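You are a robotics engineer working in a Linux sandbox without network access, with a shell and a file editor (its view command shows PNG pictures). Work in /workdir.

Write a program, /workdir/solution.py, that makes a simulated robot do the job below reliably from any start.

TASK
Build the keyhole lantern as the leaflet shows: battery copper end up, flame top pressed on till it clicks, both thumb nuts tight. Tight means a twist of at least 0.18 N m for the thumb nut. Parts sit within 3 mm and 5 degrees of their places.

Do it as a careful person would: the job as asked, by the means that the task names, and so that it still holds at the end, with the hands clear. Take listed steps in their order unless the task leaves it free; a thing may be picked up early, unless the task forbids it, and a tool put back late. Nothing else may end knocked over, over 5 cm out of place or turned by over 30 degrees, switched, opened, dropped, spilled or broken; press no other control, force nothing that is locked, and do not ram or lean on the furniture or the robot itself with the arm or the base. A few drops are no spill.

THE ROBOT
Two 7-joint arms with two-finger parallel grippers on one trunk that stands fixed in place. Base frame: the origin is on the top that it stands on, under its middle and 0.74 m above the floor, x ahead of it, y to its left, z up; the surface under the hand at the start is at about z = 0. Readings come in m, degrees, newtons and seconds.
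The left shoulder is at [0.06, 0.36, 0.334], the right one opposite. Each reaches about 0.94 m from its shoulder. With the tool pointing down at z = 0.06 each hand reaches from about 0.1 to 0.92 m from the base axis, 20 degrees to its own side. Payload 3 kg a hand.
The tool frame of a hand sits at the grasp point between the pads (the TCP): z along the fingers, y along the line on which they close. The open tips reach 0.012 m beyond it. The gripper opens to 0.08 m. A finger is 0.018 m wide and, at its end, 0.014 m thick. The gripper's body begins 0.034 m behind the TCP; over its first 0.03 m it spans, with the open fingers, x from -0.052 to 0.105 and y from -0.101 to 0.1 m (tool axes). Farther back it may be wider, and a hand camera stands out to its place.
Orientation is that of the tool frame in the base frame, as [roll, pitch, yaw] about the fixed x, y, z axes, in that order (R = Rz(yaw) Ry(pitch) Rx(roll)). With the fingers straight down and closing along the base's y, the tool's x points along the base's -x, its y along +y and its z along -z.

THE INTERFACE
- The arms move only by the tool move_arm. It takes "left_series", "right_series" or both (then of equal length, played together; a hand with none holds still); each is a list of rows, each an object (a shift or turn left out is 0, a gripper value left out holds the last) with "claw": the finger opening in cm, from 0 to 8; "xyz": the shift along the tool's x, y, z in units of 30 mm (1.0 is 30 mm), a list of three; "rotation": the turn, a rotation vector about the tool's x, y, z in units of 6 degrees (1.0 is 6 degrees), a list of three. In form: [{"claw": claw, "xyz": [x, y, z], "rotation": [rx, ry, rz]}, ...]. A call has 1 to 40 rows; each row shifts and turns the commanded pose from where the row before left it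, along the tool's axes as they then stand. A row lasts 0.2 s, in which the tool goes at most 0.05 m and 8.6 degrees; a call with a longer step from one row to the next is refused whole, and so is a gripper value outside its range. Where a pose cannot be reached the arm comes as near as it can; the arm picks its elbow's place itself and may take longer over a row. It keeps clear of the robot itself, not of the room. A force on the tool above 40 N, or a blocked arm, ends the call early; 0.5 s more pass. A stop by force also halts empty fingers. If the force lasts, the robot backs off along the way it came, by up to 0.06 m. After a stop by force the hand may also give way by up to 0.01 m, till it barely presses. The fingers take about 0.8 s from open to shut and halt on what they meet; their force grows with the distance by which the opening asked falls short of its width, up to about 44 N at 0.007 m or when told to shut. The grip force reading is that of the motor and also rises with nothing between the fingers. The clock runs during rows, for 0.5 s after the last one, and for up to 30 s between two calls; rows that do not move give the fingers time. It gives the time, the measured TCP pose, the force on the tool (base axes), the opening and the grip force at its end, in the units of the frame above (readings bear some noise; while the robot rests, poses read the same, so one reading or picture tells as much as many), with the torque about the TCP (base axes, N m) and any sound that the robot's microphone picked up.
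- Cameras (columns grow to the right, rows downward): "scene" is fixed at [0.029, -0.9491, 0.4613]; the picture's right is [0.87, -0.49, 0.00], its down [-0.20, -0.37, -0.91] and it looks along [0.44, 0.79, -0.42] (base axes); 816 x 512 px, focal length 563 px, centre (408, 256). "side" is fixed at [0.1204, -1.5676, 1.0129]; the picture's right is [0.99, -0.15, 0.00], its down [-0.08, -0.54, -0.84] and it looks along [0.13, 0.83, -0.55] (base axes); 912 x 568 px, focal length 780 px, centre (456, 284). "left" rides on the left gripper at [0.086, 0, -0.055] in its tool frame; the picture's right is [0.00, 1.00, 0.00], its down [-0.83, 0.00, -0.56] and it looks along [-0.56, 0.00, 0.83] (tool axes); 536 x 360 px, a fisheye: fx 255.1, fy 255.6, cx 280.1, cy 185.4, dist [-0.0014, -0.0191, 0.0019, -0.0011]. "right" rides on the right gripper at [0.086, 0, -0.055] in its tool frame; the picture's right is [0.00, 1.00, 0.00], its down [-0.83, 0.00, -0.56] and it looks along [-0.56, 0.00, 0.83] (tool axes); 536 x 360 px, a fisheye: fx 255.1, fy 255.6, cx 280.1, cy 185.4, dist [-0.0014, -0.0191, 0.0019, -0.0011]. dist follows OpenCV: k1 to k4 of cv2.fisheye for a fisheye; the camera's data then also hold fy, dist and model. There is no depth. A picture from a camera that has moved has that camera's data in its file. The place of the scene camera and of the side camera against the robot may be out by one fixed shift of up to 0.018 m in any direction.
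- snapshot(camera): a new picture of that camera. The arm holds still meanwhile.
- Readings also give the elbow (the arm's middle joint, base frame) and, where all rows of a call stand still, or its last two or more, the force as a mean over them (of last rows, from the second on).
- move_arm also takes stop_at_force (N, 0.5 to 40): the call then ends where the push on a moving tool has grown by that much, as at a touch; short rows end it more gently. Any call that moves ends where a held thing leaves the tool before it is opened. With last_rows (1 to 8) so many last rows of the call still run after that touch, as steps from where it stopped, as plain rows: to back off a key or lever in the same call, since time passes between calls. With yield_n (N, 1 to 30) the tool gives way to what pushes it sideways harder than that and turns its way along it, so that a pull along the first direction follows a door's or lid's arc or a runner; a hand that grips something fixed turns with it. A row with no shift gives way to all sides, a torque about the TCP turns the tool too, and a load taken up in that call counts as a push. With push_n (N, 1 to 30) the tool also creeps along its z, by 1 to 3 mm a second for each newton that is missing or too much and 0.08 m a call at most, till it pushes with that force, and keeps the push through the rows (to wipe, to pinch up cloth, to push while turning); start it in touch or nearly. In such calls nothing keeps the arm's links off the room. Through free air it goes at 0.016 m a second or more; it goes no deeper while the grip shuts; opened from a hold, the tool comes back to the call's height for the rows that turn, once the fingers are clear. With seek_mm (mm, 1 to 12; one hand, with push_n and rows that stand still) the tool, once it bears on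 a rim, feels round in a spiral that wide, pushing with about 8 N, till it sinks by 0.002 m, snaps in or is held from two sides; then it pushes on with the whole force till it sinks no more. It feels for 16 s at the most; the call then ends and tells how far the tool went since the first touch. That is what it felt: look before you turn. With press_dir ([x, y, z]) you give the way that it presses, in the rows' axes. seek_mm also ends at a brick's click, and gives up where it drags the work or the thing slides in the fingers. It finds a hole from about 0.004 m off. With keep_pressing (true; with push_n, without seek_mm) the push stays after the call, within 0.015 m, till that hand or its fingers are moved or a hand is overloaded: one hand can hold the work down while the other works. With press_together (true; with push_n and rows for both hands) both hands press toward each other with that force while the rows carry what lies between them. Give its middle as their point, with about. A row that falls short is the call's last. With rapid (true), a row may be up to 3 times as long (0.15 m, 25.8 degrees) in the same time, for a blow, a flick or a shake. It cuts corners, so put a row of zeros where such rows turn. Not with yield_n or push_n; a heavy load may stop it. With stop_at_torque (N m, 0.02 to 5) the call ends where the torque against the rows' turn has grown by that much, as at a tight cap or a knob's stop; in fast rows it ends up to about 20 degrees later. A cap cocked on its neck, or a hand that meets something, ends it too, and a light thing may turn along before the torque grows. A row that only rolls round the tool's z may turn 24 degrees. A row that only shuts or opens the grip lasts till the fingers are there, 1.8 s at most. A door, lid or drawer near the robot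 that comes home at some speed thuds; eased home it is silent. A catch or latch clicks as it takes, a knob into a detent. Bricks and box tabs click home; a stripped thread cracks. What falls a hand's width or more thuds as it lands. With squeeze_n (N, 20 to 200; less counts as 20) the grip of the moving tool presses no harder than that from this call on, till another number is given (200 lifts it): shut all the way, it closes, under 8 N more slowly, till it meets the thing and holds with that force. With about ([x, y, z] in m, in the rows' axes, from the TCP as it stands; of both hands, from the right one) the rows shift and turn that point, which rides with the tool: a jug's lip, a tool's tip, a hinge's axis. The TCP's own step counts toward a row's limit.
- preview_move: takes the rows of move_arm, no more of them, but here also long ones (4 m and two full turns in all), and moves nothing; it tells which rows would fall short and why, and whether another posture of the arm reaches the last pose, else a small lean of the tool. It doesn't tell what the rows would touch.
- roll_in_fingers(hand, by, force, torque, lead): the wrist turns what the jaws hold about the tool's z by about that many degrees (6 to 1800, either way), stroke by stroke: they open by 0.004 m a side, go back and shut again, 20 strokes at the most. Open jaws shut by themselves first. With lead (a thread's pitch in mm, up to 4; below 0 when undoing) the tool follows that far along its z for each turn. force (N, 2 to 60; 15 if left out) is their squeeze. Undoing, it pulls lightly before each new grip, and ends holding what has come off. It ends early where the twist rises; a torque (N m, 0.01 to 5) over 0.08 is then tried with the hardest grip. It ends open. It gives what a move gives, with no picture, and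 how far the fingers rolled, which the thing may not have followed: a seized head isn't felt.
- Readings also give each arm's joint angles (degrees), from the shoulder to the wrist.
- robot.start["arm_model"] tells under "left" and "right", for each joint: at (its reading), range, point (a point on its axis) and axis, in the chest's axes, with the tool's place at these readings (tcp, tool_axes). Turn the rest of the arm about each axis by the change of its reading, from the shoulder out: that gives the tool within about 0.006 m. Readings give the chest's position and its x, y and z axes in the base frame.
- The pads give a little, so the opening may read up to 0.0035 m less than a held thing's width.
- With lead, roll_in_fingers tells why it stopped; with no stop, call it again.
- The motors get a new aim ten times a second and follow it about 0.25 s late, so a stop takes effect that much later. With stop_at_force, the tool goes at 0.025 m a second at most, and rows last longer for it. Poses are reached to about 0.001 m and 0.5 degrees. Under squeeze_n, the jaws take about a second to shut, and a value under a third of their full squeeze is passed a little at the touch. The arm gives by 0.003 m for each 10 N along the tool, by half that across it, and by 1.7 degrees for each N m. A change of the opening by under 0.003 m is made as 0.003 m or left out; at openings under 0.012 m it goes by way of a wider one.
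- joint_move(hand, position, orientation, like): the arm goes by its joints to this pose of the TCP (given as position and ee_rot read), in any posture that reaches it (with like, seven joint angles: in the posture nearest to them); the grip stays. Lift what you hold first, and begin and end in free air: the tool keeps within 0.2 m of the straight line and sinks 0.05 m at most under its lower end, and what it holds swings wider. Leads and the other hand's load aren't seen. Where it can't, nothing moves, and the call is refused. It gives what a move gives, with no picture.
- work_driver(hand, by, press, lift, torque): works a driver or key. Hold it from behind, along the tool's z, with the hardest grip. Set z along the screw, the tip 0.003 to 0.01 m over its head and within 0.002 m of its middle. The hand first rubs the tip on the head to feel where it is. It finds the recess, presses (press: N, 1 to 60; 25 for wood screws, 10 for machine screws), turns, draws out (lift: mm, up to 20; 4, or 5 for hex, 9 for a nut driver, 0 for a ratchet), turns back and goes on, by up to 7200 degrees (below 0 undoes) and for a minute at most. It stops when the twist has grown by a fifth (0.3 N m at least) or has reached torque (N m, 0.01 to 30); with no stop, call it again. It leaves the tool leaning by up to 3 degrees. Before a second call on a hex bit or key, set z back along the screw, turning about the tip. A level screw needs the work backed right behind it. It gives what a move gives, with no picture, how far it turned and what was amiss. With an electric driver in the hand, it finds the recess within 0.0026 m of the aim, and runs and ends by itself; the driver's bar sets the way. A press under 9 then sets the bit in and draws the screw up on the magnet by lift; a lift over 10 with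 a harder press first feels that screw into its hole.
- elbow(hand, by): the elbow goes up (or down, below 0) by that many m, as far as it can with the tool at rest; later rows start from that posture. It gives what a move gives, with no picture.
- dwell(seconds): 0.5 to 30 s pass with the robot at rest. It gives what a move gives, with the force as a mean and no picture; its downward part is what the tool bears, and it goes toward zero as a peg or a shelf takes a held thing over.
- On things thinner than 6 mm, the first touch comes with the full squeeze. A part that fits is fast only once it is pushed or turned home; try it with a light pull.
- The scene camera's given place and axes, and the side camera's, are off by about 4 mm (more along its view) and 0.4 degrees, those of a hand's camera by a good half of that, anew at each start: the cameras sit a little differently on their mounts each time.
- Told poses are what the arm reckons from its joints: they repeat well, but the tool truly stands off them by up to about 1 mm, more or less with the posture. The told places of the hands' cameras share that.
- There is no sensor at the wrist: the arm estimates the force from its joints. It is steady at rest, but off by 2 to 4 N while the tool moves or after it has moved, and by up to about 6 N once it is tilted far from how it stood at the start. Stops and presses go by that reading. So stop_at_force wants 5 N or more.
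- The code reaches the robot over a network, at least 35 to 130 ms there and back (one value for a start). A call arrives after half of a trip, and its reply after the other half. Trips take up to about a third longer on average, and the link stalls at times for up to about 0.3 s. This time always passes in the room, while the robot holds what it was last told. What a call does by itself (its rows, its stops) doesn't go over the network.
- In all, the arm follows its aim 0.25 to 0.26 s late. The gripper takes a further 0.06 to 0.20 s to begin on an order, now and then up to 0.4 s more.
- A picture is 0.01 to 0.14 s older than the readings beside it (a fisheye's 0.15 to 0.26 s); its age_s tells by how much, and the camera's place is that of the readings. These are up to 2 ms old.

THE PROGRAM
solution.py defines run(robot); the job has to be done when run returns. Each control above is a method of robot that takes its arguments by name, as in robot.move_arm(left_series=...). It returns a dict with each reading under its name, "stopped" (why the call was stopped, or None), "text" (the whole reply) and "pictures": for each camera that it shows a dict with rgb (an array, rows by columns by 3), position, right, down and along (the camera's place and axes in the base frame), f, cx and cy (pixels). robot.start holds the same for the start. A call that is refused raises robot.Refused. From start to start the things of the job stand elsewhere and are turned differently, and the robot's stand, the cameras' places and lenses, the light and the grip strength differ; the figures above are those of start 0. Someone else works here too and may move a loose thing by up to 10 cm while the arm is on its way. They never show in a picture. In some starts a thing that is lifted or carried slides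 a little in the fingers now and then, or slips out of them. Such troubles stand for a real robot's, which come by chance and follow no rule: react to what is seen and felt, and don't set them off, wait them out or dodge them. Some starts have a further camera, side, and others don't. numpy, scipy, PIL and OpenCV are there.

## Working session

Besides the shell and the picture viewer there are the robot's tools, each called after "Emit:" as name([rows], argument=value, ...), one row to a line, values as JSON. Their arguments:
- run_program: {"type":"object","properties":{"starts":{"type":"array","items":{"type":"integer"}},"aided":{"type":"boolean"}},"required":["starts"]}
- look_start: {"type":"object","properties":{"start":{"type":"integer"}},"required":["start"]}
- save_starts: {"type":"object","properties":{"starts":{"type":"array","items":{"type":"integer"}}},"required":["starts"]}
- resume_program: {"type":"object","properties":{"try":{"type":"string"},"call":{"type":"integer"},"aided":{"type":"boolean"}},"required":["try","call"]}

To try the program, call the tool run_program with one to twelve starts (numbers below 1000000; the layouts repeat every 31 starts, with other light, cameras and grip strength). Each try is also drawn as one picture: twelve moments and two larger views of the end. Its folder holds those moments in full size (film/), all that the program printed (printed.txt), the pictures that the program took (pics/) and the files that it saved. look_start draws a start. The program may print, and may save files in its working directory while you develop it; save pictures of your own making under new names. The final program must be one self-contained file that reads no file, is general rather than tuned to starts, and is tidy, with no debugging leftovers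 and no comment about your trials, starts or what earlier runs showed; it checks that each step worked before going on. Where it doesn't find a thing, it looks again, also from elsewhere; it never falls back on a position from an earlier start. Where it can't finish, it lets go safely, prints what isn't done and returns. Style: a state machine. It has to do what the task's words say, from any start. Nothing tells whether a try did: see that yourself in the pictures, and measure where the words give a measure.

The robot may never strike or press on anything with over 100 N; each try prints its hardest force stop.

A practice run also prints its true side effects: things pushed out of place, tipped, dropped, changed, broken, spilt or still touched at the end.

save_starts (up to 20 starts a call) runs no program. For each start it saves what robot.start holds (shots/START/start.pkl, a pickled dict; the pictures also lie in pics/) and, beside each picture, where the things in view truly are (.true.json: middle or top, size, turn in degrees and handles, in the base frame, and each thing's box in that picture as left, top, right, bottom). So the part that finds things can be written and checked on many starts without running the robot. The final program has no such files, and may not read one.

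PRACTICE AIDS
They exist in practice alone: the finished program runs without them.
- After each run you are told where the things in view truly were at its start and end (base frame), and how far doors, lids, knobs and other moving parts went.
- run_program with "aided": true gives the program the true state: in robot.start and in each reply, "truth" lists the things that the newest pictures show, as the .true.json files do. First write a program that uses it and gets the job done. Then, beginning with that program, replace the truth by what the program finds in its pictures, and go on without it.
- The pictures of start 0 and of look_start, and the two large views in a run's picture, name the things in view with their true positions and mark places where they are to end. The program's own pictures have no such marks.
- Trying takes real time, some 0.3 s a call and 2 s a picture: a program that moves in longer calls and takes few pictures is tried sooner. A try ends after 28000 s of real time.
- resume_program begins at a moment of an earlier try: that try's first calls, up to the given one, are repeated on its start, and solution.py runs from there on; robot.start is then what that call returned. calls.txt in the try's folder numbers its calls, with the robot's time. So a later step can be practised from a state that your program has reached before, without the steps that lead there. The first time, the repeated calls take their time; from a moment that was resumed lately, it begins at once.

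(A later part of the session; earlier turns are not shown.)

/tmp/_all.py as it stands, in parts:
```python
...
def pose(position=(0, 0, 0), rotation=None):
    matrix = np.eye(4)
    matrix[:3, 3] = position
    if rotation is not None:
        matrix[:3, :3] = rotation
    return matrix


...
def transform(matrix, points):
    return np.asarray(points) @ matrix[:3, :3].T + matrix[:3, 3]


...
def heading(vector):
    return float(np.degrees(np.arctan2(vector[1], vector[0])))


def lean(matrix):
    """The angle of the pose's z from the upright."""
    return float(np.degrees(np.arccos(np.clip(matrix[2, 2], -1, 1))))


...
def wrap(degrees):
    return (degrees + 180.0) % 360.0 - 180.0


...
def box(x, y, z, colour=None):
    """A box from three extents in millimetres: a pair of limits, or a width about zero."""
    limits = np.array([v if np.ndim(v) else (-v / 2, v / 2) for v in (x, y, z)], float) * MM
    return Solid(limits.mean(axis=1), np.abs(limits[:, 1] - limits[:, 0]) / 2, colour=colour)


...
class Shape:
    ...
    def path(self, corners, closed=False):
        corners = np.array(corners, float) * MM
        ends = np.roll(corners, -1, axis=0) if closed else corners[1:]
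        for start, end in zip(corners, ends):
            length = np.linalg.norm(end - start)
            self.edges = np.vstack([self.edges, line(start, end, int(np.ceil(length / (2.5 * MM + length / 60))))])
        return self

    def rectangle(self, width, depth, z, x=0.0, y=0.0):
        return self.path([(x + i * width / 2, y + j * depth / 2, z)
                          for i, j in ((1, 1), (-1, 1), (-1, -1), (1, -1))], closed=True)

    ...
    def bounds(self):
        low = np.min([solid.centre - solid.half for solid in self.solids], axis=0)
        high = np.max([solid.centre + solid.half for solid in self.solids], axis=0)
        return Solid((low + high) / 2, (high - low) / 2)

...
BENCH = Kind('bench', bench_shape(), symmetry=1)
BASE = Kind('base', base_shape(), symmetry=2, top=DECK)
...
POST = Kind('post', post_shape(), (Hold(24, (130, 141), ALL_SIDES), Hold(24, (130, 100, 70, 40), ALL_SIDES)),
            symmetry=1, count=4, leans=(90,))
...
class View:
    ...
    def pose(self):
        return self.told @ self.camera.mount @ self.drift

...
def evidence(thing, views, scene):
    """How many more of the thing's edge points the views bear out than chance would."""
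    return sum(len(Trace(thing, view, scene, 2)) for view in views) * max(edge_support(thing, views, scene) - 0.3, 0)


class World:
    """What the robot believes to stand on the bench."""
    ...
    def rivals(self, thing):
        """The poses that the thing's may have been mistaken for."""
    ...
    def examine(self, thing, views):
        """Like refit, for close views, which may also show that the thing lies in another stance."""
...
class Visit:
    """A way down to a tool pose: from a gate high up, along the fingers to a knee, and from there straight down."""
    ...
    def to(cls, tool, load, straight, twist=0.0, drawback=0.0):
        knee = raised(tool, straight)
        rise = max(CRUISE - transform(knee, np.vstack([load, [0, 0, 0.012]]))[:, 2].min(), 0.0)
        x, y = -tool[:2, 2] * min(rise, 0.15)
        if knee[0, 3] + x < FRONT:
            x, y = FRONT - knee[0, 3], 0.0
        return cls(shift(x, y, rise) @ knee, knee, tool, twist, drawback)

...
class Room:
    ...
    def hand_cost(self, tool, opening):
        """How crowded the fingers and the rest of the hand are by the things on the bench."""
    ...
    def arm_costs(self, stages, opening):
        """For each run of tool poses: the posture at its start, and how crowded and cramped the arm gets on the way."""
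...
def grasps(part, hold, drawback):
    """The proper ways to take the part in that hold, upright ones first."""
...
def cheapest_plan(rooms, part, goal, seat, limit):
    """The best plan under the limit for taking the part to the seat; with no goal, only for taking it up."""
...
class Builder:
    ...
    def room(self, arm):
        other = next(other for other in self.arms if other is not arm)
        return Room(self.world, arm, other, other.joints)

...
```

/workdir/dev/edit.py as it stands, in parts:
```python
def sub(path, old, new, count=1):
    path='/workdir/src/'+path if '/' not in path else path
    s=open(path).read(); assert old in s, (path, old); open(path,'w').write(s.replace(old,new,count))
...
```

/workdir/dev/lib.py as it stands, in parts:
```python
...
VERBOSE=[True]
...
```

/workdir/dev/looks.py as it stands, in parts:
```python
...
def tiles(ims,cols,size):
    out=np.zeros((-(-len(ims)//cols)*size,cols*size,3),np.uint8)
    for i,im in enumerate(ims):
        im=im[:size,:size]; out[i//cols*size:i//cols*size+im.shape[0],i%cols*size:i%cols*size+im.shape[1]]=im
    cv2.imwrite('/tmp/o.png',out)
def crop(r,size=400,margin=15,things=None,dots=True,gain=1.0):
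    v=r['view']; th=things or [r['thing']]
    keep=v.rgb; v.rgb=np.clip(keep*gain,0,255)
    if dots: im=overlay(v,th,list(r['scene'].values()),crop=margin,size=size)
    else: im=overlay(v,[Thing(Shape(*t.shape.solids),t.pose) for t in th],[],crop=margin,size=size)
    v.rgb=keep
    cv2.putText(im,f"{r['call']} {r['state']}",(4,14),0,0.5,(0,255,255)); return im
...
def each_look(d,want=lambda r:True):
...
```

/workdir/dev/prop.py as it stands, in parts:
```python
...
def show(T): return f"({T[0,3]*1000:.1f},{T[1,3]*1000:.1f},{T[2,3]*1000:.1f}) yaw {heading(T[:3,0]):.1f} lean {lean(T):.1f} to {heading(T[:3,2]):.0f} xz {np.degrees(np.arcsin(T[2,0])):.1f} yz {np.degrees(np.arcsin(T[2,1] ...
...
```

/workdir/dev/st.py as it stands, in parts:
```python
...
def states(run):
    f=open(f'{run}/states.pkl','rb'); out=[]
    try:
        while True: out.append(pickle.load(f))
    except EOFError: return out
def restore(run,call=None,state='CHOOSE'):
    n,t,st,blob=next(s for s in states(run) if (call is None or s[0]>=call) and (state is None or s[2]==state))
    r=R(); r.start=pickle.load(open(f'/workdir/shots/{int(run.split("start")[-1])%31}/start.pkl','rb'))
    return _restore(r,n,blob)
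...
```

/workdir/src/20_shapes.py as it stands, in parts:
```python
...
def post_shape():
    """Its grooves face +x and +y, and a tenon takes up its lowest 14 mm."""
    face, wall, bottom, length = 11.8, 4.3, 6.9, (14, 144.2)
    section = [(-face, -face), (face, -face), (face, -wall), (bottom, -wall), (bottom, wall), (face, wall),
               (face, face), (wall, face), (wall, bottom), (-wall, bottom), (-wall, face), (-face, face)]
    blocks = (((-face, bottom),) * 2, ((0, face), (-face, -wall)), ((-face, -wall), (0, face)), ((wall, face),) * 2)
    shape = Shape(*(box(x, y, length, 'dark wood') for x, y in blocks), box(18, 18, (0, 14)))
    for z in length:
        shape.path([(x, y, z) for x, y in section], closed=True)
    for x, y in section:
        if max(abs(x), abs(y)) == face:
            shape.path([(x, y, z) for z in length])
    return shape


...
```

View /workdir/runs/050_start1/film/11_846s.png

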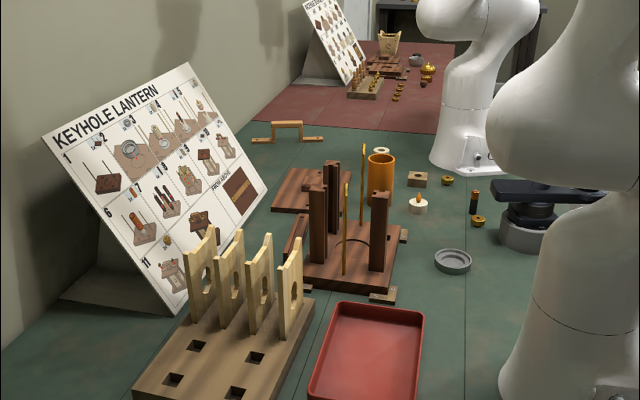

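```bash
cd /workdir && cat dev/st.py; cat > /tmp/t15.py <<'EOF'
exec(open('/workdir/dev/st.py').read())
S=states('/workdir/runs/050_start15')
print([(s[0],s[2]) for s in S if s[2]=='CHOOSE'])
b=restore('/workdir/runs/050_start15',389,'CHOOSE')
W=b.world
part=[t for t in W.loose if t.kind is POST][0]
print(show(part.pose),part.propped,part.fallen)
for t in W.loose: print(t.kind.name,show(t.pose))
rooms=b.planner.rooms(W)
t0=time.time()
p=cheapest_plan(rooms,part,None,None,1000)
print(p and (p.cost,show(p.pick.tool)),time.time()-t0)
ways=[g for rank,hold in enumerate(POST.holds) for g in grasps(part,hold,4*rank)]
for g in ways[::3]:
    tool=g.options[0][0]; room=rooms[0]
    v=Visit.to(tool,transform(g.options[0][1],part.shape.hull),0.06)
    print(round(g.cost,1),show(tool),'arm',room.arm_costs(np.array([v.stages]),0.036)[1].round(1),'hand',round(room.hand_cost(tool,0.036),1))
EOF
python3 /tmp/t15.py
```

```text
"""Restores a Builder from a run's states.pkl, offline."""
exec(open('/workdir/dev/looks.py').read())
_keep=dbg
exec(open('/workdir/dev/dbg.py').read())
dbg=_keep
class R: pass
def states(run):
    f=open(f'{run}/states.pkl','rb'); out=[]
    try:
        while True: out.append(pickle.load(f))
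    except EOFError: return out
def restore(run,call=None,state='CHOOSE'):
    n,t,st,blob=next(s for s in states(run) if (call is None or s[0]>=call) and (state is None or s[2]==state))
    r=R(); r.start=pickle.load(open(f'/workdir/shots/{int(run.split("start")[-1])%31}/start.pkl','rb'))
    return _restore(r,n,blob)
def gap_parts(self,joints,tools,points):
    links, balls, radii = self.chain.ball_links, self.chain.balls(joints), self.chain.ball_radii
    moving, trunk = (links >= 3) & (links < 7), links <= 2
    centres = np.concatenate([balls[:, moving], points @ tools[:, :3, :3].transpose(0, 2, 1) + tools[:, None, :3, 3]], axis=1)
    sizes = np.concatenate([radii[moving], np.zeros(len(points))])
    outer = np.concatenate([links[moving] == 6, np.ones(len(points), bool)])
    g=[(f.gap(centres.reshape(-1,3)).reshape(len(tools),-1)-sizes).min(1) for f in self.fixtures[:3]]
    others, other_radii = self.other_balls
    g.append(((np.linalg.norm(centres[:, :, None] - others, axis=-1) - other_radii).min(axis=-1)-sizes).min(1))
    own = np.linalg.norm(centres[:, outer, None] - balls[:, None, trunk], axis=-1) - radii[trunk]
    g.append((own.min(-1)-sizes[outer]).min(1))
    return np.array(g).T*1000
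def explain(b,part):
  for room in b.planner.rooms(b.world):
    for g in [*grasps(part),*(pinches(part) if 20<lean(part.pose)<160 else ())]:
        options=g.options; tool,grip=options[0]; load_=transform(grip,part.kind.shape.hull); op=min(OPEN,(g.widths[1]+12)*MM)
        visits=[Visit.to(o,load_,max(0.06,tool[2,3]+0.03)) for o,_ in options]
        joints,reached=room.chain.postures(np.array([v.gate for v in visits])); G=[];S=[]
        for tools in np.array([v.stages for v in visits]).swapaxes(0,1):
            joints,there=room.chain.solve(tools,joints,rounds=7); reached&=there
            G.append(gap_parts(room,joints,tools,hand_shape(op).hull)); S.append(room.chain.slack(joints))
        A=np.array(G); G=np.min(G,0); S=np.min(S,0)
        H=np.array([room.hand_cost(v.tool,op) for v in visits])
        if (reached&(H<100)).any():
            i=np.argmax(np.where(reached&(H<100),np.minimum(G.min(1),2*S),-1e9)); print(room.arm.side,round(180-lean(tool)),G[i].round(),'stages',A[:,i].min(1).round(),'slack',S[i].round(),'hand',H[i].round(1),show(visits[i].tool))
[(42, 'CHOOSE'), (96, 'CHOOSE'), (105, 'CHOOSE'), (105, 'CHOOSE'), (105, 'CHOOSE'), (105, 'CHOOSE'), (134, 'CHOOSE'), (167, 'CHOOSE'), (200, 'CHOOSE'), (253, 'CHOOSE'), (261, 'CHOOSE'), (261, 'CHOOSE'), (261, 'CHOOSE'), (261, 'CHOOSE'), (313, 'CHOOSE'), (321, 'CHOOSE'), (321, 'CHOOSE'), (321, 'CHOOSE'), (321, 'CHOOSE'), (354, 'CHOOSE'), (389, 'CHOOSE'), (426, 'CHOOSE'), (434, 'CHOOSE'), (434, 'CHOOSE'), (434, 'CHOOSE'), (434, 'CHOOSE'), (471, 'CHOOSE'), (480, 'CHOOSE'), (480, 'CHOOSE'), (480, 'CHOOSE'), (480, 'CHOOSE'), (514, 'CHOOSE'), (522, 'CHOOSE'), (528, 'CHOOSE'), (528, 'CHOOSE'), (528, 'CHOOSE'), (562, 'CHOOSE'), (570, 'CHOOSE'), (570, 'CHOOSE'), (570, 'CHOOSE'), (570, 'CHOOSE'), (607, 'CHOOSE'), (616,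 'CHOOSE'), (616, 'CHOOSE'), (616, 'CHOOSE'), (616, 'CHOOSE'), (650, 'CHOOSE'), (658, 'CHOOSE'), (664, 'CHOOSE'), (664, 'CHOOSE'), (664, 'CHOOSE')]
(340.7,431.5,44.5) yaw -99.6 lean 103.1 True True
panel (373.9,292.6,8.3) yaw -90.9 lean 0.0
panel (416.0,291.5,7.7) yaw -90.6 lean 0.0
panel (332.0,293.3,8.3) yaw -91.0 lean 0.0
rack (395.6,346.9,0.5) yaw -90.9 lean 0.1
roof (422.6,-171.2,-1.1) yaw 89.6 lean 0.0
tray (233.3,286.0,0.6) yaw 90.2 lean 0.1
amber tube (238.9,-346.7,1.7) yaw 0.0 lean 0.0
block (218.3,-278.0,-1.1) yaw 0.4 lean 0.0
candle body (179.5,-93.0,0.0) yaw -0.0 lean 0.0
flame top (162.9,-187.9,-1.6) yaw -0.0 lean 0.0
thumb nut (286.2,-197.6,-1.0) yaw -0.0 lean 0.0
thumb nut (312.7,-112.2,-0.5) yaw -0.0 lean 0.0
battery (114.8,-249.0,1.1) yaw 0.0 lean 0.0
panel (457.7,290.7,7.1) yaw -90.7 lean 3.5
handle (558.7,-439.9,-0.6) yaw -0.0 lean 0.0
dish (156.4,22.3,-0.4) yaw -0.0 lean 0.0
post (340.7,431.5,44.5) yaw -99.6 lean 103.1
None 3.643667221069336
8.4 (215.8,452.0,17.1) yaw 172.9 lean 121.9 arm [inf] hand 250000.2
9.4 (205.2,453.8,16.4) yaw -7.1 lean 121.9 arm [inf] hand 250000.2
6.9 (215.8,452.0,17.7) yaw -7.7 lean 129.4 arm [inf] hand 1.6
10.0 (205.2,453.8,17.4) yaw 171.8 lean 136.9 arm [inf] hand 250000.2
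11.4 (215.8,452.0,18.1) yaw 171.5 lean 144.4 arm [inf] hand 250000.2
12.4 (205.2,453.8,17.5) yaw -8.5 lean 144.4 arm [inf] hand 0.4
14.1 (215.8,452.0,17.9) yaw -8.8 lean 151.9 arm [inf] hand 0.4
18.0 (205.2,453.8,16.9) yaw 171.0 lean 159.4 arm [inf] hand 0.3
20.2 (215.8,452.0,16.8) yaw 170.7 lean 166.8 arm [inf] hand 0.3
21.2 (205.2,453.8,16.2) yaw -9.3 lean 166.8 arm [inf] hand 0.3
23.8 (215.8,452.0,15.9) yaw -9.5 lean 174.2 arm [inf] hand 0.3
28.6 (205.2,453.7,14.8) yaw 170.3 lean 177.5 arm [inf] hand 0.3
31.6 (215.8,452.0,16.4) yaw 170.1 lean 170.5 arm [inf] hand 0.4
32.6 (205.2,453.7,15.8) yaw -9.9 lean 170.5 arm [inf] hand 250000.2
36.0 (215.8,452.0,17.2) yaw -10.1 lean 163.0 arm [inf] hand 250000.2
41.6 (205.2,453.8,17.1) yaw 169.7 lean 155.5 arm [inf] hand 250000.2
45.6 (215.8,452.0,18.1) yaw 169.4 lean 148.0 arm [inf] hand 250000.2
46.6 (205.2,453.8,17.4) yaw -10.6 lean 148.0 arm [inf] hand 250000.2
50.8 (215.8,452.0,18.1) yaw -10.9 lean 140.6 arm [1.] hand 250000.2
57.2 (205.2,453.8,17.2) yaw 168.7 lean 133.1 arm [0.4] hand 250000.2
62.0 (215.8,452.0,17.4) yaw 168.2 lean 125.6 arm [1.1] hand 250000.2
63.0 (205.2,453.8,16.8) yaw -11.8 lean 125.6 arm [1.] hand 250000.2
14.4 (273.5,442.6,30.7) yaw 172.9 lean 121.9 arm [inf] hand 250000.2
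13.4 (244.6,447.3,23.9) yaw -7.1 lean 121.9 arm [inf] hand 250000.2
10.9 (215.8,452.0,17.7) yaw 172.3 lean 129.4 arm [inf] hand 250000.2
13.9 (302.3,437.9,38.0) yaw 172.3 lean 129.4 arm [inf] hand 250000.6
12.9 (273.5,442.6,31.3) yaw -7.7 lean 129.4 arm [inf] hand 250000.2
14.0 (244.6,447.3,24.8) yaw 171.8 lean 136.9 arm [inf] hand 250000.2
13.0 (215.8,452.0,18.0) yaw -8.2 lean 136.9 arm [inf] hand 0.9
16.0 (302.3,437.9,38.4) yaw -8.2 lean 136.9 arm [inf] hand 1.8
17.4 (273.5,442.6,31.7) yaw 171.5 lean 144.4 arm [inf] hand 0.5
16.4 (244.6,447.3,24.9) yaw -8.5 lean 144.4 arm [inf] hand 0.5
18.1 (215.8,452.0,17.9) yaw 171.2 lean 151.9 arm [inf] hand 0.4
21.1 (302.3,437.9,38.3) yaw 171.2 lean 151.9 arm [inf] hand 0.9
20.1 (273.5,442.6,31.5) yaw -8.8 lean 151.9 arm [inf] hand 0.3
22.0 (244.6,447.3,24.3) yaw 171.0 lean 159.4 arm [inf] hand 0.3
21.0 (215.8,452.0,17.5) yaw -9.0 lean 159.4 arm [inf] hand 0.4
24.0 (302.3,437.9,37.9) yaw -9.0 lean 159.4 arm [inf] hand 1.7
26.2 (273.5,442.6,30.4) yaw 170.7 lean 166.8 arm [inf] hand 0.3
25.2 (244.6,447.3,23.6) yaw -9.3 lean 166.8 arm [inf] hand 0.3
27.8 (215.8,452.0,15.9) yaw 170.5 lean 174.2 arm [inf] hand 0.3
30.8 (302.3,437.8,36.3) yaw 170.5 lean 174.2 arm [inf] hand 4.2
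29.8 (273.5,442.5,29.5) yaw -9.5 lean 174.2 arm [inf] hand 0.3
32.6 (244.6,447.2,22.2) yaw 170.3 lean 177.5 arm [inf] hand 0.3
31.6 (215.8,451.9,15.4) yaw -9.7 lean 177.5 arm [inf] hand 0.6
34.6 (302.3,437.8,35.8) yaw -9.7 lean 177.5 arm [inf] hand 1.5
37.6 (273.5,442.6,30.0) yaw 170.1 lean 170.5 arm [inf] hand 0.4
36.6 (244.6,447.3,23.2) yaw -9.9 lean 170.5 arm [inf] hand 2.1
40.0 (215.8,452.0,17.2) yaw 169.9 lean 163.0 arm [inf] hand 1.8
43.0 (302.3,437.9,37.6) yaw 169.9 lean 163.0 arm [1.6] hand 250000.3
42.0 (273.5,442.6,30.8) yaw -10.1 lean 163.0 arm [inf] hand 0.6
45.6 (244.6,447.3,24.5) yaw 169.7 lean 155.5 arm [inf] hand 250000.2
44.6 (215.8,452.0,17.8) yaw -10.3 lean 155.5 arm [inf] hand 250000.2
47.6 (302.3,437.9,38.1) yaw -10.3 lean 155.5 arm [0.7] hand 250000.2
51.6 (273.5,442.6,31.6) yaw 169.4 lean 148.0 arm [0.2] hand 250000.2
50.6 (244.6,447.3,24.8) yaw -10.6 lean 148.0 arm [1.1] hand 250000.2
54.8 (215.8,452.0,18.1) yaw 169.1 lean 140.6 arm [1.] hand 250000.2
57.8 (302.3,437.9,38.5) yaw 169.1 lean 140.6 arm [0.1] hand 250000.2
56.8 (273.5,442.6,31.7) yaw -10.9 lean 140.6 arm [0.5] hand 250000.2
61.2 (244.6,447.3,24.7) yaw 168.7 lean 133.1 arm [0.3] hand 250000.2
60.2 (215.8,452.0,17.9) yaw -11.3 lean 133.1 arm [0.4] hand 250000.2
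63.2 (302.3,437.9,38.2) yaw -11.3 lean 133.1 arm [0.5] hand 250000.2
68.0 (273.5,442.6,31.0) yaw 168.2 lean 125.6 arm [0.6] hand 250000.2
67.0 (244.6,447.3,24.2) yaw -11.8 lean 125.6 arm [0.9] hand 250000.2
```

```bash
cd /workdir && cat > dev/t_groove.py <<'EOF'
exec(open('/workdir/dev/looks.py').read())
VERBOSE[0]=False
w=World()
for run in sys.argv[1:]:
    out=[]
    for r in each_look(run,lambda r:r['state']=='CHECK' and r.get('part') and r['part'][1]=='post'):
        v=r['view']; th=r['thing']; scene=[t for t in r['scene'].values() if t is not th and t.kind is not BENCH]
        es=[evidence(replace(th,pose=p),[v],scene) for p in [th.pose,*w.rivals(th)]]
        out.append(' '.join(f'{e:.0f}' for e in es))
    print(run,' | '.join(out),flush=True)
EOF
python3 dev/t_groove.py runs/050_start9 runs/049_start* runs/043_start* 2>&1 | tail -30
```

```text
runs/050_start9 50 29 20 41 | 36 46 18 7 | 26 22 10 15 | 70 59 28 38
runs/049_start103 51 19 9 41 | 50 39 8 20 | 67 45 34 57 | 82 56 46 72
runs/049_start104 39 12 2 29 | 68 58 34 45 | 41 21 13 33 | 70 61 34 42
runs/049_start54 56 28 18 46 | 37 26 0 9 | 76 48 37 65 | 77 68 42 51
runs/049_start55 36 8 0 26 | 50 43 26 33 | 34 12 8 31 | 37 27 4 13
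runs/049_start56 69 38 28 58 | 49 40 17 26 | 70 45 35 60 | 78 56 45 66
runs/049_start57 55 29 21 47 | 52 43 11 21 | 74 49 39 64 | 79 69 43 54
runs/049_start58 26 0 0 15 | 45 37 19 27 | 26 0 0 20 | 66 56 32 41
runs/049_start60 46 22 13 37 | 60 51 26 36 | 59 49 22 32 | 63 54 28 38
runs/049_start61 49 23 11 37 | 44 33 8 19 | 60 52 24 32 | 72 55 44 62
runs/049_start62 55 31 21 44 | 40 33 14 21 | 56 47 16 24 | 50 42 27 35
runs/049_start63 42 16 5 31 | 64 54 27 38 | 41 18 10 34 | 70 61 31 41
runs/049_start64 44 17 7 34 | 35 27 13 21 | 23 5 0 15 | 48 37 21 33
runs/043_start31 60 36 26 50 | 46 37 17 26 | 65 55 19 29 | 64 54 32 42
runs/043_start32 39 12 2 28 | 53 43 21 31 | 34 14 8 28 | 62 53 28 36
runs/043_start33 44 16 6 34 | 51 43 21 30 | 37 15 5 27 | 50 37 22 35
runs/043_start37 67 34 23 56 | 44 37 17 24 | 35 15 6 26 | 74 63 38 49
runs/043_start38 41 15 5 31 | 54 44 27 38 | 22 0 0 16 | 58 48 28 38
runs/043_start39 70 37 26 58 | 49 43 13 20 | 63 42 32 52 | 41 31 6 16
runs/043_start43 55 26 15 44 | 66 57 33 42 | 74 47 36 64 | 84 57 49 76
runs/043_start44 32 5 0 22 | 62 52 29 38 | 27 0 0 19 | 78 68 37 46
runs/043_start48 62 31 20 51 | 59 50 27 36 | 50 42 23 31 | 66 46 37 57
runs/043_start52 38 12 2 28 | 65 57 22 30 | 33 4 0 27 | 69 59 29 39
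runs/043_start59 35 11 1 25 | 13 6 0 7 | 24 4 0 16 | 48 37 25 35
runs/043_start65 19 0 0 8 | 33 25 15 22 | 30 2 0 24 | 50 41 26 35
```

```bash
cd /workdir && cat dev/edit.py; sed -n 150,287p src/10_geometry.py
```

```text
def sub(path, old, new, count=1):
    path='/workdir/src/'+path if '/' not in path else path
    s=open(path).read(); assert old in s, (path, old); open(path,'w').write(s.replace(old,new,count))
def between(path, first, last, new):
    """Replaces from the start of `first` up to the start of `last`."""
    path='/workdir/src/'+path if '/' not in path else path
    s=open(path).read(); a=s.index(first); b=s.index(last,a+1) if last else len(s); open(path,'w').write(s[:a]+new+s[b:])
            for across in row((radius - self.bore) / 2):
                points += ring((radius + self.bore) / 2 + across, (-height, height))
        else:
            points = [point for face in range(3) for point in itertools.product(
                *((-half, half) if axis == face else row(half) for axis, half in enumerate(self.half)))]
        return np.unique(np.round(points, 6), axis=0) + self.centre


def box(x, y, z, colour=None):
    """A box from three extents in millimetres: a pair of limits, or a width about zero."""
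    limits = np.array([v if np.ndim(v) else (-v / 2, v / 2) for v in (x, y, z)], float) * MM
    return Solid(limits.mean(axis=1), np.abs(limits[:, 1] - limits[:, 0]) / 2, colour=colour)


def drum(diameter, z, colour=None, x=0.0, y=0.0, bore=0.0):
    """An upright cylinder, in millimetres."""
    return Solid(np.array([x, y, sum(z) / 2]) * MM,
                 np.array([diameter, diameter, abs(z[1] - z[0])]) * MM / 2, True, bore * MM / 2, colour)


def line(start, end, count):
    """Points between start and end, each with the line's direction."""
    points = start + np.outer((np.arange(count) + 1) / (count + 1), end - start)
    return np.hstack([points, np.tile(unit(end - start), (count, 1))])


class Shape:
    """A rigid thing: solids that take up room, and edges that show in a picture (millimetres)."""

    def __init__(self, *solids):
        self.solids = list(solids)
        self.edges = np.zeros((0, 6))
        self.barrels = []

    def path(self, corners, closed=False):
        corners = np.array(corners, float) * MM
        ends = np.roll(corners, -1, axis=0) if closed else corners[1:]
        for start, end in zip(corners, ends):
            length = np.linalg.norm(end - start)
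            self.edges = np.vstack([self.edges, line(start, end, int(np.ceil(length / (2.5 * MM + length / 60))))])
        return self

    def rectangle(self, width, depth, z, x=0.0, y=0.0):
        return self.path([(x + i * width / 2, y + j * depth / 2, z)
                          for i, j in ((1, 1), (-1, 1), (-1, -1), (1, -1))], closed=True)

    def circle(self, diameter, z, x=0.0):
        angles = np.linspace(0, 2 * np.pi, 12 + int(diameter * 0.77), endpoint=False)
        radial = np.stack([np.cos(angles), np.sin(angles), 0 * angles], axis=1)
        points = (np.array([x, 0, z]) + radial * diameter / 2) * MM
        self.edges = np.vstack([self.edges, np.hstack([points, np.cross(UP, radial)])])
        return self

    def barrel(self, diameter, z, x=0.0):
        """A round wall, or with two diameters a cone, whose outline depends on where it is seen from."""
        self.barrels.append((np.ones(2) * diameter * MM / 2, np.multiply(z, MM), np.array([x, 0, 0]) * MM))
        return self

    def outline(self, eye):
        """Edge points with their tangents, as seen from the eye."""
        parts = [self.edges]
        for radii, heights, centre in self.barrels:
            towards = (eye - centre)[:2]
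            radius_at_eye = radii[0] + (radii[1] - radii[0]) * (eye[2] - heights[0]) / (heights[1] - heights[0])
            apart = np.arccos(np.clip(radius_at_eye / np.linalg.norm(towards), -1, 1))
            count = 2 + int((heights[1] - heights[0]) / (3.8 * MM))
            for angle in np.arctan2(towards[1], towards[0]) + np.array([-apart, apart]):
                low, high = centre + np.outer(radii, [np.cos(angle), np.sin(angle), 0]) + np.outer(heights, UP)
                parts.append(line(low, high, count))
        return np.vstack(parts)

    def gap(self, points):
        return np.min([solid.gap(points) for solid in self.solids], axis=0)

    @cached_property
    def bounds(self):
        low = np.min([solid.centre - solid.half for solid in self.solids], axis=0)
        high = np.max([solid.centre + solid.half for solid in self.solids], axis=0)
        return Solid((low + high) / 2, (high - low) / 2)

    @cached_property
    def crown(self):
        """The height of its top in the middle."""
        heights = np.arange(0, 0.2, 0.1 * MM)
        return heights[self.gap(np.outer(heights, UP)) <= 0].max(initial=0.0)

    @cached_property
    def skin(self):
        return np.vstack([solid.skin(max(4 * MM, solid.half.max() / 16)) for solid in self.solids])

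    @cached_property
    def hull(self):
        """Fewer points on the skin, enough to keep clear of large things."""
        return np.vstack([solid.skin(60 * MM) for solid in self.solids])

    @cached_property
    def core(self):
        """Points a little way under the skin."""
        return np.vstack([replace(solid, half=np.maximum(solid.half - 1.5 * MM, 0), bore=solid.bore and solid.bore + 1.5 * MM)
                          .skin(self.bounds.half.max() / 4) for solid in self.solids])

    @cached_property
    def paint(self):
        """Points on the outside whose colour is known, and the name of each one's colour."""
        spacing = max(3 * MM, np.ptp(self.skin, axis=0).max() / 16)
        patches = [(solid.skin(spacing, 2.5 * MM), solid.colour) for solid in self.solids if solid.colour]
        return (np.vstack([np.zeros((0, 3)), *(points for points, _ in patches)]),
                np.array([name for points, name in patches for _ in points]))


@dataclass(eq=False)
class Thing:
    shape: Shape
    pose: np.ndarray
    kind: 'Kind' = None

    @property
    def fallen(self):
        return lean(self.pose) > 20

    @property
    def propped(self):
        """Whether it has flat sides, and yet rests on none of them."""
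        return bool(self.kind.symmetry) and np.abs(self.pose[2, :3]).max() < np.cos(np.radians(1))

    def hides(self, eye, points, grown):
        local = inverse(self.pose)
        eye, points = transform(local, eye), transform(local, points)
        hidden = self.shape.bounds.blocks(eye, points, grown)
        if hidden.any():
            hidden[hidden] = np.any([solid.blocks(eye, points[hidden], grown) for solid in self.shape.solids], axis=0)
        return hidden

    def points(self):
        return transform(self.pose, self.shape.skin)

    def gap(self, points):
        return self.shape.gap(transform(inverse(self.pose), points))
```

```bash
cd /workdir && cat > /tmp/t_ten.py <<'EOF'
exec(open('/workdir/dev/looks.py').read())
VERBOSE[0]=False
ims=[]
for run in sorted(glob.glob('runs/050_*')+glob.glob('runs/040_*')+glob.glob('runs/039_*')):
    if not os.path.exists(run+'/looks.pkl'): continue
    for r in each_look(run,lambda r:r['state'] in('INSPECT','APPROACH','SETTLE') and r.get('part') and r['part'][1]=='post' and lean(r['part'][2])>60):
        v=r['view']; th=r['thing']
        ts=[t for t in (r['truth']['things'] if isinstance(r['truth'],dict) else r['truth'] or []) if 'post' in t['name']]
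        c=transform(th.pose,th.shape.bounds.centre)
        t=min(ts,key=lambda t:np.linalg.norm(np.array(t['centre'])-c)) if ts else None
        print(len(ims),run,r['call'],r['state'],t and np.round((np.array(t['centre'])-c)*1000,1),t and t['tilt'])
        ims.append(crop(r,330,12,gain=1.5))
tiles(ims[:20],5,330)
EOF
python3 /tmp/t_ten.py
```

```text
0 runs/040_start10 199 INSPECT [-13.  -35.7 -64.8] 90
1 runs/040_start10 205 INSPECT [ 2.8 -1.7 -0. ] 90
2 runs/040_start10 280 INSPECT [11.5 -8.   0.2] 90
3 runs/040_start10 326 INSPECT [11.5 -8.   0.1] 90
4 runs/040_start10 368 INSPECT [11.5 -7.9  0.2] 90
5 runs/040_start19 105 INSPECT [ 15.2  17.5 -39.9] 0
6 runs/040_start19 111 INSPECT [ 13.5  17.8 -39.6] 0
7 runs/040_start19 120 INSPECT [-60.4  87.8   5.6] 0
8 runs/040_start19 130 INSPECT [ 13.  250.7 -16.1] 0
9 runs/040_start19 191 INSPECT [ 15.5  18.1 -40.4] 0
10 runs/040_start19 197 INSPECT [ 13.4 251.6 -16.7] 0
11 runs/040_start19 203 INSPECT [ 13.3  17.1 -40.2] 0
12 runs/040_start19 303 INSPECT [ 15.5  18.2 -40.3] 0
13 runs/040_start19 309 INSPECT [ 13.3  18.2 -40.1] 0
14 runs/040_start19 315 INSPECT [ -8.  174.4 -17.6] 0
15 runs/040_start19 429 INSPECT [-13.8 152.1 -30.3] 0
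16 runs/040_start19 449 INSPECT [-70.5 207.1 -15.6] 0
17 runs/040_start19 455 INSPECT [-99.2 167.1 -18.5] 0
18 runs/040_start19 507 INSPECT [-71.  207.9 -15.8] 0
19 runs/040_start19 513 INSPECT [-99.7 166.1 -18.3] 0
20 runs/040_start19 519 INSPECT [ -1.9  -1.1 -36.7] 17
21 runs/040_start19 610 INSPECT [-0.4 -0.4  0.2] 90
22 runs/040_start19 619 INSPECT [13.7  9.1  3.1] 84
23 runs/040_start19 629 INSPECT [-13.7 151.7 -29.6] 0
24 runs/040_start19 636 APPROACH [ 0.1 -0.8 -0.2] 90
25 runs/040_start19 659 SETTLE [ 0.6  0.5 -0. ] 90
26 runs/040_start19 666 APPROACH [ 0.8  0.4 -0.4] 90
27 runs/040_start19 688 SETTLE [0.3 0.4 0. ] 90
28 runs/040_start19 695 APPROACH [ 0.3  0.5 -0.2] 90
29 runs/040_start19 718 SETTLE [ 0.8  0.5 -0.2] 90
30 runs/040_start19 725 APPROACH [ 0.6  0.4 -0.4] 90
31 runs/040_start19 747 SETTLE [0.3 0.1 0.1] 90
32 runs/040_start19 754 APPROACH [-0.2 -0.5 -0.2] 90
33 runs/040_start19 776 SETTLE [0.8 0.5 0. ] 90
34 runs/040_start19 783 APPROACH [ 0.6  0.9 -0.3] 90
35 runs/040_start19 841 INSPECT [-0.3  0.7  0.7] 90
36 runs/040_start19 848 INSPECT [-13.9 149.5 -30.2] 0
37 runs/040_start19 855 APPROACH [0.8 0.8 0.8] 90
38 runs/040_start19 877 SETTLE [ 0.8  0.6 -0.1] 90
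39 runs/040_start19 884 APPROACH [-47.6 -20.6  -0.1] 90
40 runs/040_start19 930 APPROACH [  9.5   3.8 -13.2] 90
41 runs/040_start19 971 INSPECT [ 3.6 -0.2  3.1] 84
42 runs/040_start19 981 INSPECT [-5.  -9.2  4.1] 97
43 runs/040_start19 992 APPROACH [1.9 0.2 3.1] 84
44 runs/040_start19 1065 INSPECT [-0.9 -0.4  0.3] 90
45 runs/040_start19 1072 APPROACH [-0.4 -0.  -0. ] 90
46 runs/040_start19 1133 INSPECT [-0.2 -0.4  0.2] 90
47 runs/040_start19 1140 APPROACH [ 0.2  0.1 -0.2] 90
48 runs/040_start19 1197 INSPECT [-0.1  1.4  0.3] 90
49 runs/040_start19 1203 INSPECT [-0.8  0.3  0.2] 90
50 runs/040_start19 1210 APPROACH [ 0.   0.4 -0.2] 90
51 runs/040_start19 1273 INSPECT [-0.2  1.4  0.3] 90
52 runs/040_start19 1279 INSPECT [-0.4 -0.   0.2] 90
53 runs/040_start19 1285 INSPECT [-27.7 -57.   27.3] 114
54 runs/040_start19 1292 APPROACH [0.2 0.3 0.8] 90
55 runs/040_start19 1322 SETTLE [10.8 26.   1.5] 90
56 runs/040_start22 237 INSPECT [ 20.7 -62.3  -4.3] 0
57 runs/040_start22 243 INSPECT [ 19.  -58.5 -16.6] 0
58 runs/040_start22 250 INSPECT [ -8.9 261.8 -17.8] 0
59 runs/040_start22 257 INSPECT [ 19.2 -58.5 -16.8] 0
60 runs/040_start22 303 INSPECT [-4.9 45.8 46.5] 0
61 runs/040_start22 343 INSPECT [-198.    81.7  -15.9] 0
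62 runs/040_start22 349 INSPECT [-203.4   81.7   -3.1] 0
63 runs/040_start22 394 INSPECT [ 18.3 -58.1 -16.8] 0
64 runs/040_start22 400 INSPECT [  6.4 -63.5  -4.5] 0
65 runs/040_start22 408 INSPECT [ -9.8 261.6 -17.3] 0
66 runs/040_start22 415 INSPECT [-6.4 45.1 46.2] 0
67 runs/040_start22 497 INSPECT [  6.9 -51.4  -5.1] 0
68 runs/040_start22 506 INSPECT [-197.4   82.7  -16.1] 0
69 runs/050_start1 107 INSPECT [10.3 10.5  8.2] 90
70 runs/050_start1 248 APPROACH [-16.8  37.3   0.2] 90
71 runs/050_start1 293 INSPECT [ -1.4 -13.6   0.2] 90
72 runs/050_start15 104 INSPECT [ 1.4  0.4 -2.2] 104
73 runs/050_start15 111 APPROACH [ 1.4  0.3 -2. ] 104
74 runs/050_start15 133 SETTLE [ 0.1 -0.4  0.1] 90
75 runs/050_start15 260 INSPECT [0.7 2.6 1.8] 103
76 runs/050_start15 320 INSPECT [ 0.6  0.1 -0.2] 103
77 runs/050_start15 361 APPROACH [ 0.2  0.3 -0.3] 90
78 runs/050_start15 433 INSPECT [14.6 -0.6  4.2] 103
79 runs/050_start15 479 INSPECT [0.9 0.4 0.5] 103
80 runs/050_start15 521 INSPECT [-23.9 -29.3 -71.1] 103
81 runs/050_start15 527 INSPECT [-0.1 -0.6 -0.5] 103
82 runs/050_start15 569 INSPECT [14.4 -0.9  3.7] 103
83 runs/050_start15 615 INSPECT [1.1 0.4 0.4] 103
84 runs/050_start15 657 INSPECT [-24.9 -29.  -70.2] 103
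85 runs/050_start15 663 INSPECT [ 0.1 -0.6 -0.3] 103
86 runs/050_start16 169 INSPECT [ 24.9  61.9 -34. ] 0
87 runs/050_start16 175 INSPECT [-10.4   7.4  -1.2] 88
88 runs/050_start16 236 INSPECT [ -5.2 -29.3 -66.7] 70
89 runs/050_start16 242 INSPECT [ -5.9 -27.1 -70.5] 70
90 runs/050_start16 248 INSPECT [-12.2 -39.8 -54.6] 70
91 runs/050_start16 254 INSPECT [ -7.7 -10.1 -75.2] 88
92 runs/050_start16 260 INSPECT [-25.7   9.2 -75.5] 88
93 runs/050_start16 266 INSPECT [ -8.4 -13.7 -69.5] 88
94 runs/050_start16 272 INSPECT [ -1.3 -36.8 -90.5] 70
95 runs/050_start16 333 INSPECT [ 1.5 11.6 -0.4] 100
96 runs/050_start16 339 INSPECT [ -4.9 -29.2 -66.4] 70
97 runs/050_start16 345 INSPECT [ -5.9 -31.1 -77.4] 70
98 runs/050_start16 351 INSPECT [  0.7 -34.5 -67.8] 88
99 runs/050_start16 357 INSPECT [-31.3 -27.2 -65.7] 88
100 runs/050_start16 363 INSPECT [ -1.5 -34.9 -87.2] 70
101 runs/050_start16 369 INSPECT [  0.2 -37.9 -62.4] 88
102 runs/050_start16 376 APPROACH [-1.3 -2.8 -0.6] 100
103 runs/050_start16 383 APPROACH [ 4.2 13.9 -5.5] 100
104 runs/050_start16 390 APPROACH [-0.4 -0.2 -2. ] 100
105 runs/050_start16 397 APPROACH [ 5.  16.  -5.2] 100
106 runs/050_start16 404 APPROACH [ 4.2 13.4 -4.2] 100
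107 runs/050_start16 426 SETTLE [ 1.5 13.1  0.1] 90
108 runs/050_start16 433 APPROACH [ 1.6 13.4  0.2] 90
109 runs/050_start16 538 INSPECT [ -4.3 -28.2 -66.9] 70
110 runs/050_start16 544 INSPECT [ -6.  -30.  -77.1] 70
111 runs/050_start16 550 INSPECT [  1.4 -34.7 -68.7] 88
112 runs/050_start16 556 INSPECT [-31.9 -27.4 -66.3] 88
113 runs/050_start16 562 INSPECT [  0.6 -37.3 -63.3] 88
114 runs/050_start16 568 INSPECT [  0.2 -36.7 -94.6] 70
115 runs/050_start16 610 INSPECT [ -5.  -27.4 -68.8] 70
116 runs/050_start16 616 INSPECT [ -5.4 -28.8 -69.1] 70
117 runs/050_start16 622 INSPECT [  2.5 -37.6 -73.7] 88
118 runs/050_start16 628 INSPECT [0.3 2.2 1.2] 88
119 runs/050_start16 678 INSPECT [ -5.  -28.8 -65.6] 70
120 runs/050_start16 684 INSPECT [ -6.1 -29.2 -66.1] 70
121 runs/050_start16 690 INSPECT [-0.2  2.9  1.3] 88
122 runs/050_start16 697 INSPECT [ 10.6 145.2 -12.2] 0
123 runs/050_start16 703 INSPECT [  9.3 159.1 -21.6] 0
124 runs/050_start16 747 INSPECT [  2.  -34.5 -68.9] 88
125 runs/050_start16 753 INSPECT [-31.4 -27.2 -64.9] 88
126 runs/050_start16 759 INSPECT [ -5.1 -29.  -67.7] 70
127 runs/050_start16 765 INSPECT [ -8.3 -27.6 -67.4] 70
128 runs/050_start16 771 INSPECT [-12.6 -38.7 -57. ] 70
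129 runs/050_start16 777 INSPECT [  0.4 -33.6 -94.4] 70
130 runs/050_start16 819 INSPECT [ -4.7 -29.3 -68.3] 70
131 runs/050_start16 825 INSPECT [ -5.  -28.8 -68.2] 70
132 runs/050_start16 831 INSPECT [-10.5 -33.  -64.2] 88
133 runs/050_start16 837 INSPECT [ -0.3 -41.2 -62.9] 88
134 runs/050_start16 851 INSPECT [  9.5 -52.  -87.5] 88
135 runs/050_start16 893 INSPECT [ -5.6 -28.6 -66.5] 70
136 runs/050_start16 899 INSPECT [ -5.9 -29.  -66.3] 70
137 runs/050_start16 905 INSPECT [13.7  0.   1. ] 88
138 runs/050_start16 911 INSPECT [-149.6 -150.1  -58.8] 70
139 runs/050_start16 918 INSPECT [ 18.1 195.2 -14.5] 0
140 runs/050_start17 105 INSPECT [ -7.6 -12.3   2.4] 102
141 runs/050_start17 112 APPROACH [-0.9  0.5 -1.3] 102
142 runs/050_start17 119 APPROACH [-1.3 -0.2 -1.5] 102
143 runs/050_start17 141 SETTLE [-1.1 -0.3 -0.1] 90
144 runs/050_start17 465 APPROACH [-0.1 -1.   0.3] 90
145 runs/050_start9 115 INSPECT [ 29.8  -7.5 -49.3] 10
146 runs/050_start9 121 INSPECT [-23.2  -3.6 -54.6] 35
147 runs/050_start9 305 INSPECT [  9.2 -10.2   0.2] 90
148 runs/050_start9 365 INSPECT [ 6.2 12.7 -2.5] 67
149 runs/050_start9 371 INSPECT [ 9.5 -9.6 -2.3] 90
150 runs/050_start9 453 APPROACH [ 8.2 15.5  0.1] 66
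151 runs/050_start9 482 APPROACH [ 7.7 -9.4  0.2] 90
152 runs/050_start9 505 SETTLE [-10.8  -6.7   0.3] 90
153 runs/050_start9 725 INSPECT [1.6 0.2 0.7] 90
154 runs/050_start9 988 APPROACH [1.4 0.1 0.2] 90
155 runs/050_start9 995 APPROACH [1.4 0.2 0.2] 90
156 runs/050_start9 1018 SETTLE [ 0.1  0.2 -0.2] 90
157 runs/050_start9 1025 APPROACH [-0.2  0.8  0.3] 90
```

```bash
cd /workdir && cat > dev/t_tenon.py <<'EOF'
exec(open('/workdir/dev/looks.py').read())
VERBOSE[0]=False
C={'040_start10':[205,280],'040_start19':[610,619,636,659,688,841,930,971,981,1065,1203],'050_start1':[107,293],'050_start15':[104,111,133,260,320,361,433,569],'050_start16':[175,333,376,383,426,433,628,905],'050_start17':[105,112,141,465],'050_start9':[305,365,371,453,482,505,725,988,1018]}
ims=[];good=0;n=0
for run,calls in C.items():
    for r in each_look('runs/'+run,lambda r:r['call'] in calls):
        v=r['view']; th=r['thing']
        ts=[t for t in (r['truth']['things'] if isinstance(r['truth'],dict) else r['truth'] or []) if 'post' in t['name']]
        cen=lambda th:transform(th.pose,th.shape.bounds.centre)
        t=min(ts,key=lambda t:np.linalg.norm(np.array(t['centre'])-cen(th)))
        w=World()
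        for o in r['scene'].values():
            if o.kind is BENCH: w.bench=o
            elif o.kind is BASE: w.base=o
            else: w.loose.append(o)
        e0=np.linalg.norm(np.array(t['centre'])-cen(th))*1000
        s=w.examine(th,[v]); e1=np.linalg.norm(np.array(t['centre'])-cen(th))*1000
        n+=1; good+=e1<5
        print(len(ims),run,r['call'],r['state'],f'{e0:.1f} -> {e1:.1f} score {s:.2f} yawerr {wrap(t["yaw"]-heading(th.pose[:3,0])):.0f} tilt {t["tilt"]} {lean(th.pose):.0f}')
        ims.append(crop(r,300,12,gain=1.6))
print(good,n)
k=int(sys.argv[1]) if len(sys.argv)>1 else 0
tiles(ims[k:k+15],5,300)
EOF
python3 dev/t_tenon.py | tail -1
python3 - <<'EOF'
exec(open('/workdir/dev/edit.py').read())
sub('20_shapes.py',"""box(18, 18, (0, 14)))
    for z in length:""","""box(18, 18, (0, 14))).rectangle(18, 18, 0)
    for x, y in itertools.product((-9, 9), repeat=2):
        shape.path([(x, y, 0), (x, y, 14)])
    for z in length:""")
EOF
python3 dev/t_tenon.py 12
```

```text
23 44
0 040_start10 205 INSPECT 3.3 -> 3.1 score 0.42 yawerr 111 tilt 90 90
1 040_start10 280 INSPECT 14.0 -> 0.9 score 0.47 yawerr 1 tilt 90 90
2 040_start19 610 INSPECT 0.6 -> 0.6 score 0.75 yawerr -0 tilt 90 90
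3 040_start19 619 INSPECT 16.8 -> 4.6 score 0.49 yawerr 47 tilt 84 90
4 040_start19 636 APPROACH 0.8 -> 0.8 score 0.71 yawerr -0 tilt 90 90
5 040_start19 659 SETTLE 0.8 -> 0.8 score 0.72 yawerr -0 tilt 90 90
6 040_start19 688 SETTLE 0.5 -> 0.8 score 0.65 yawerr -0 tilt 90 90
7 040_start19 841 INSPECT 1.0 -> 1.2 score 0.74 yawerr -0 tilt 90 90
8 040_start19 930 APPROACH 16.6 -> 16.2 score 0.13 yawerr 170 tilt 90 101
9 040_start19 971 INSPECT 4.7 -> 4.7 score 0.48 yawerr -20 tilt 84 90
10 040_start19 981 INSPECT 11.3 -> 7.8 score 0.52 yawerr -5 tilt 97 86
11 040_start19 1065 INSPECT 1.0 -> 1.1 score 0.77 yawerr 0 tilt 90 90
12 040_start19 1203 INSPECT 0.9 -> 1.1 score 0.70 yawerr -0 tilt 90 90
13 050_start1 107 INSPECT 16.8 -> 16.7 score 0.49 yawerr -145 tilt 90 90
14 050_start1 293 INSPECT 13.7 -> 0.6 score 0.70 yawerr 0 tilt 90 90
15 050_start15 104 INSPECT 2.6 -> 2.7 score 0.58 yawerr -2 tilt 104 105
16 050_start15 111 APPROACH 2.4 -> 2.5 score 0.52 yawerr 55 tilt 104 105
17 050_start15 133 SETTLE 0.4 -> 0.4 score 0.65 yawerr 0 tilt 90 90
18 050_start15 260 INSPECT 3.3 -> 3.3 score 0.53 yawerr 3 tilt 103 101
19 050_start15 320 INSPECT 0.6 -> 0.6 score 0.58 yawerr 0 tilt 103 103
20 050_start15 361 APPROACH 0.5 -> 0.5 score 0.79 yawerr 0 tilt 90 90
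21 050_start15 433 INSPECT 15.2 -> 1.8 score 0.59 yawerr 1 tilt 103 102
22 050_start15 569 INSPECT 14.9 -> 1.2 score 0.60 yawerr 1 tilt 103 103
23 050_start16 175 INSPECT 12.8 -> 13.6 score 0.43 yawerr 179 tilt 88 87
24 050_start16 333 INSPECT 11.7 -> 3.5 score 0.76 yawerr 88 tilt 100 82
25 050_start16 376 APPROACH 3.1 -> 3.2 score 0.61 yawerr -11 tilt 100 82
26 050_start16 383 APPROACH 15.5 -> 3.4 score 0.56 yawerr -8 tilt 100 81
27 050_start16 426 SETTLE 13.1 -> 0.9 score 0.56 yawerr 15 tilt 90 90
28 050_start16 433 APPROACH 13.5 -> 14.3 score 0.33 yawerr 2 tilt 90 90
29 050_start16 628 INSPECT 2.5 -> 2.2 score 0.50 yawerr -3 tilt 88 90
30 050_start16 905 INSPECT 13.7 -> 2.0 score 0.50 yawerr -1 tilt 88 89
31 050_start17 105 INSPECT 14.7 -> 1.2 score 0.77 yawerr 1 tilt 102 103
32 050_start17 112 APPROACH 1.6 -> 2.3 score 0.81 yawerr 0 tilt 102 102
33 050_start17 141 SETTLE 1.2 -> 1.2 score 0.70 yawerr -0 tilt 90 90
34 050_start17 465 APPROACH 1.1 -> 1.1 score 0.78 yawerr -0 tilt 90 90
35 050_start9 305 INSPECT 13.8 -> 0.6 score 0.44 yawerr -177 tilt 90 90
36 050_start9 365 INSPECT 14.3 -> 14.3 score 0.69 yawerr -33 tilt 67 108
37 050_start9 371 INSPECT 13.7 -> 5.2 score 0.41 yawerr -179 tilt 90 97
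38 050_start9 453 APPROACH 17.5 -> 6.6 score 0.51 yawerr 19 tilt 66 70
39 050_start9 482 APPROACH 12.2 -> 12.3 score 0.37 yawerr -104 tilt 90 86
40 050_start9 505 SETTLE 12.7 -> 12.6 score 0.18 yawerr 98 tilt 90 90
41 050_start9 725 INSPECT 1.7 -> 1.9 score 0.66 yawerr 0 tilt 90 90
42 050_start9 988 APPROACH 1.5 -> 1.4 score 0.66 yawerr 71 tilt 90 90
43 050_start9 1018 SETTLE 0.3 -> 0.6 score 0.85 yawerr -79 tilt 90 90
34 44
```

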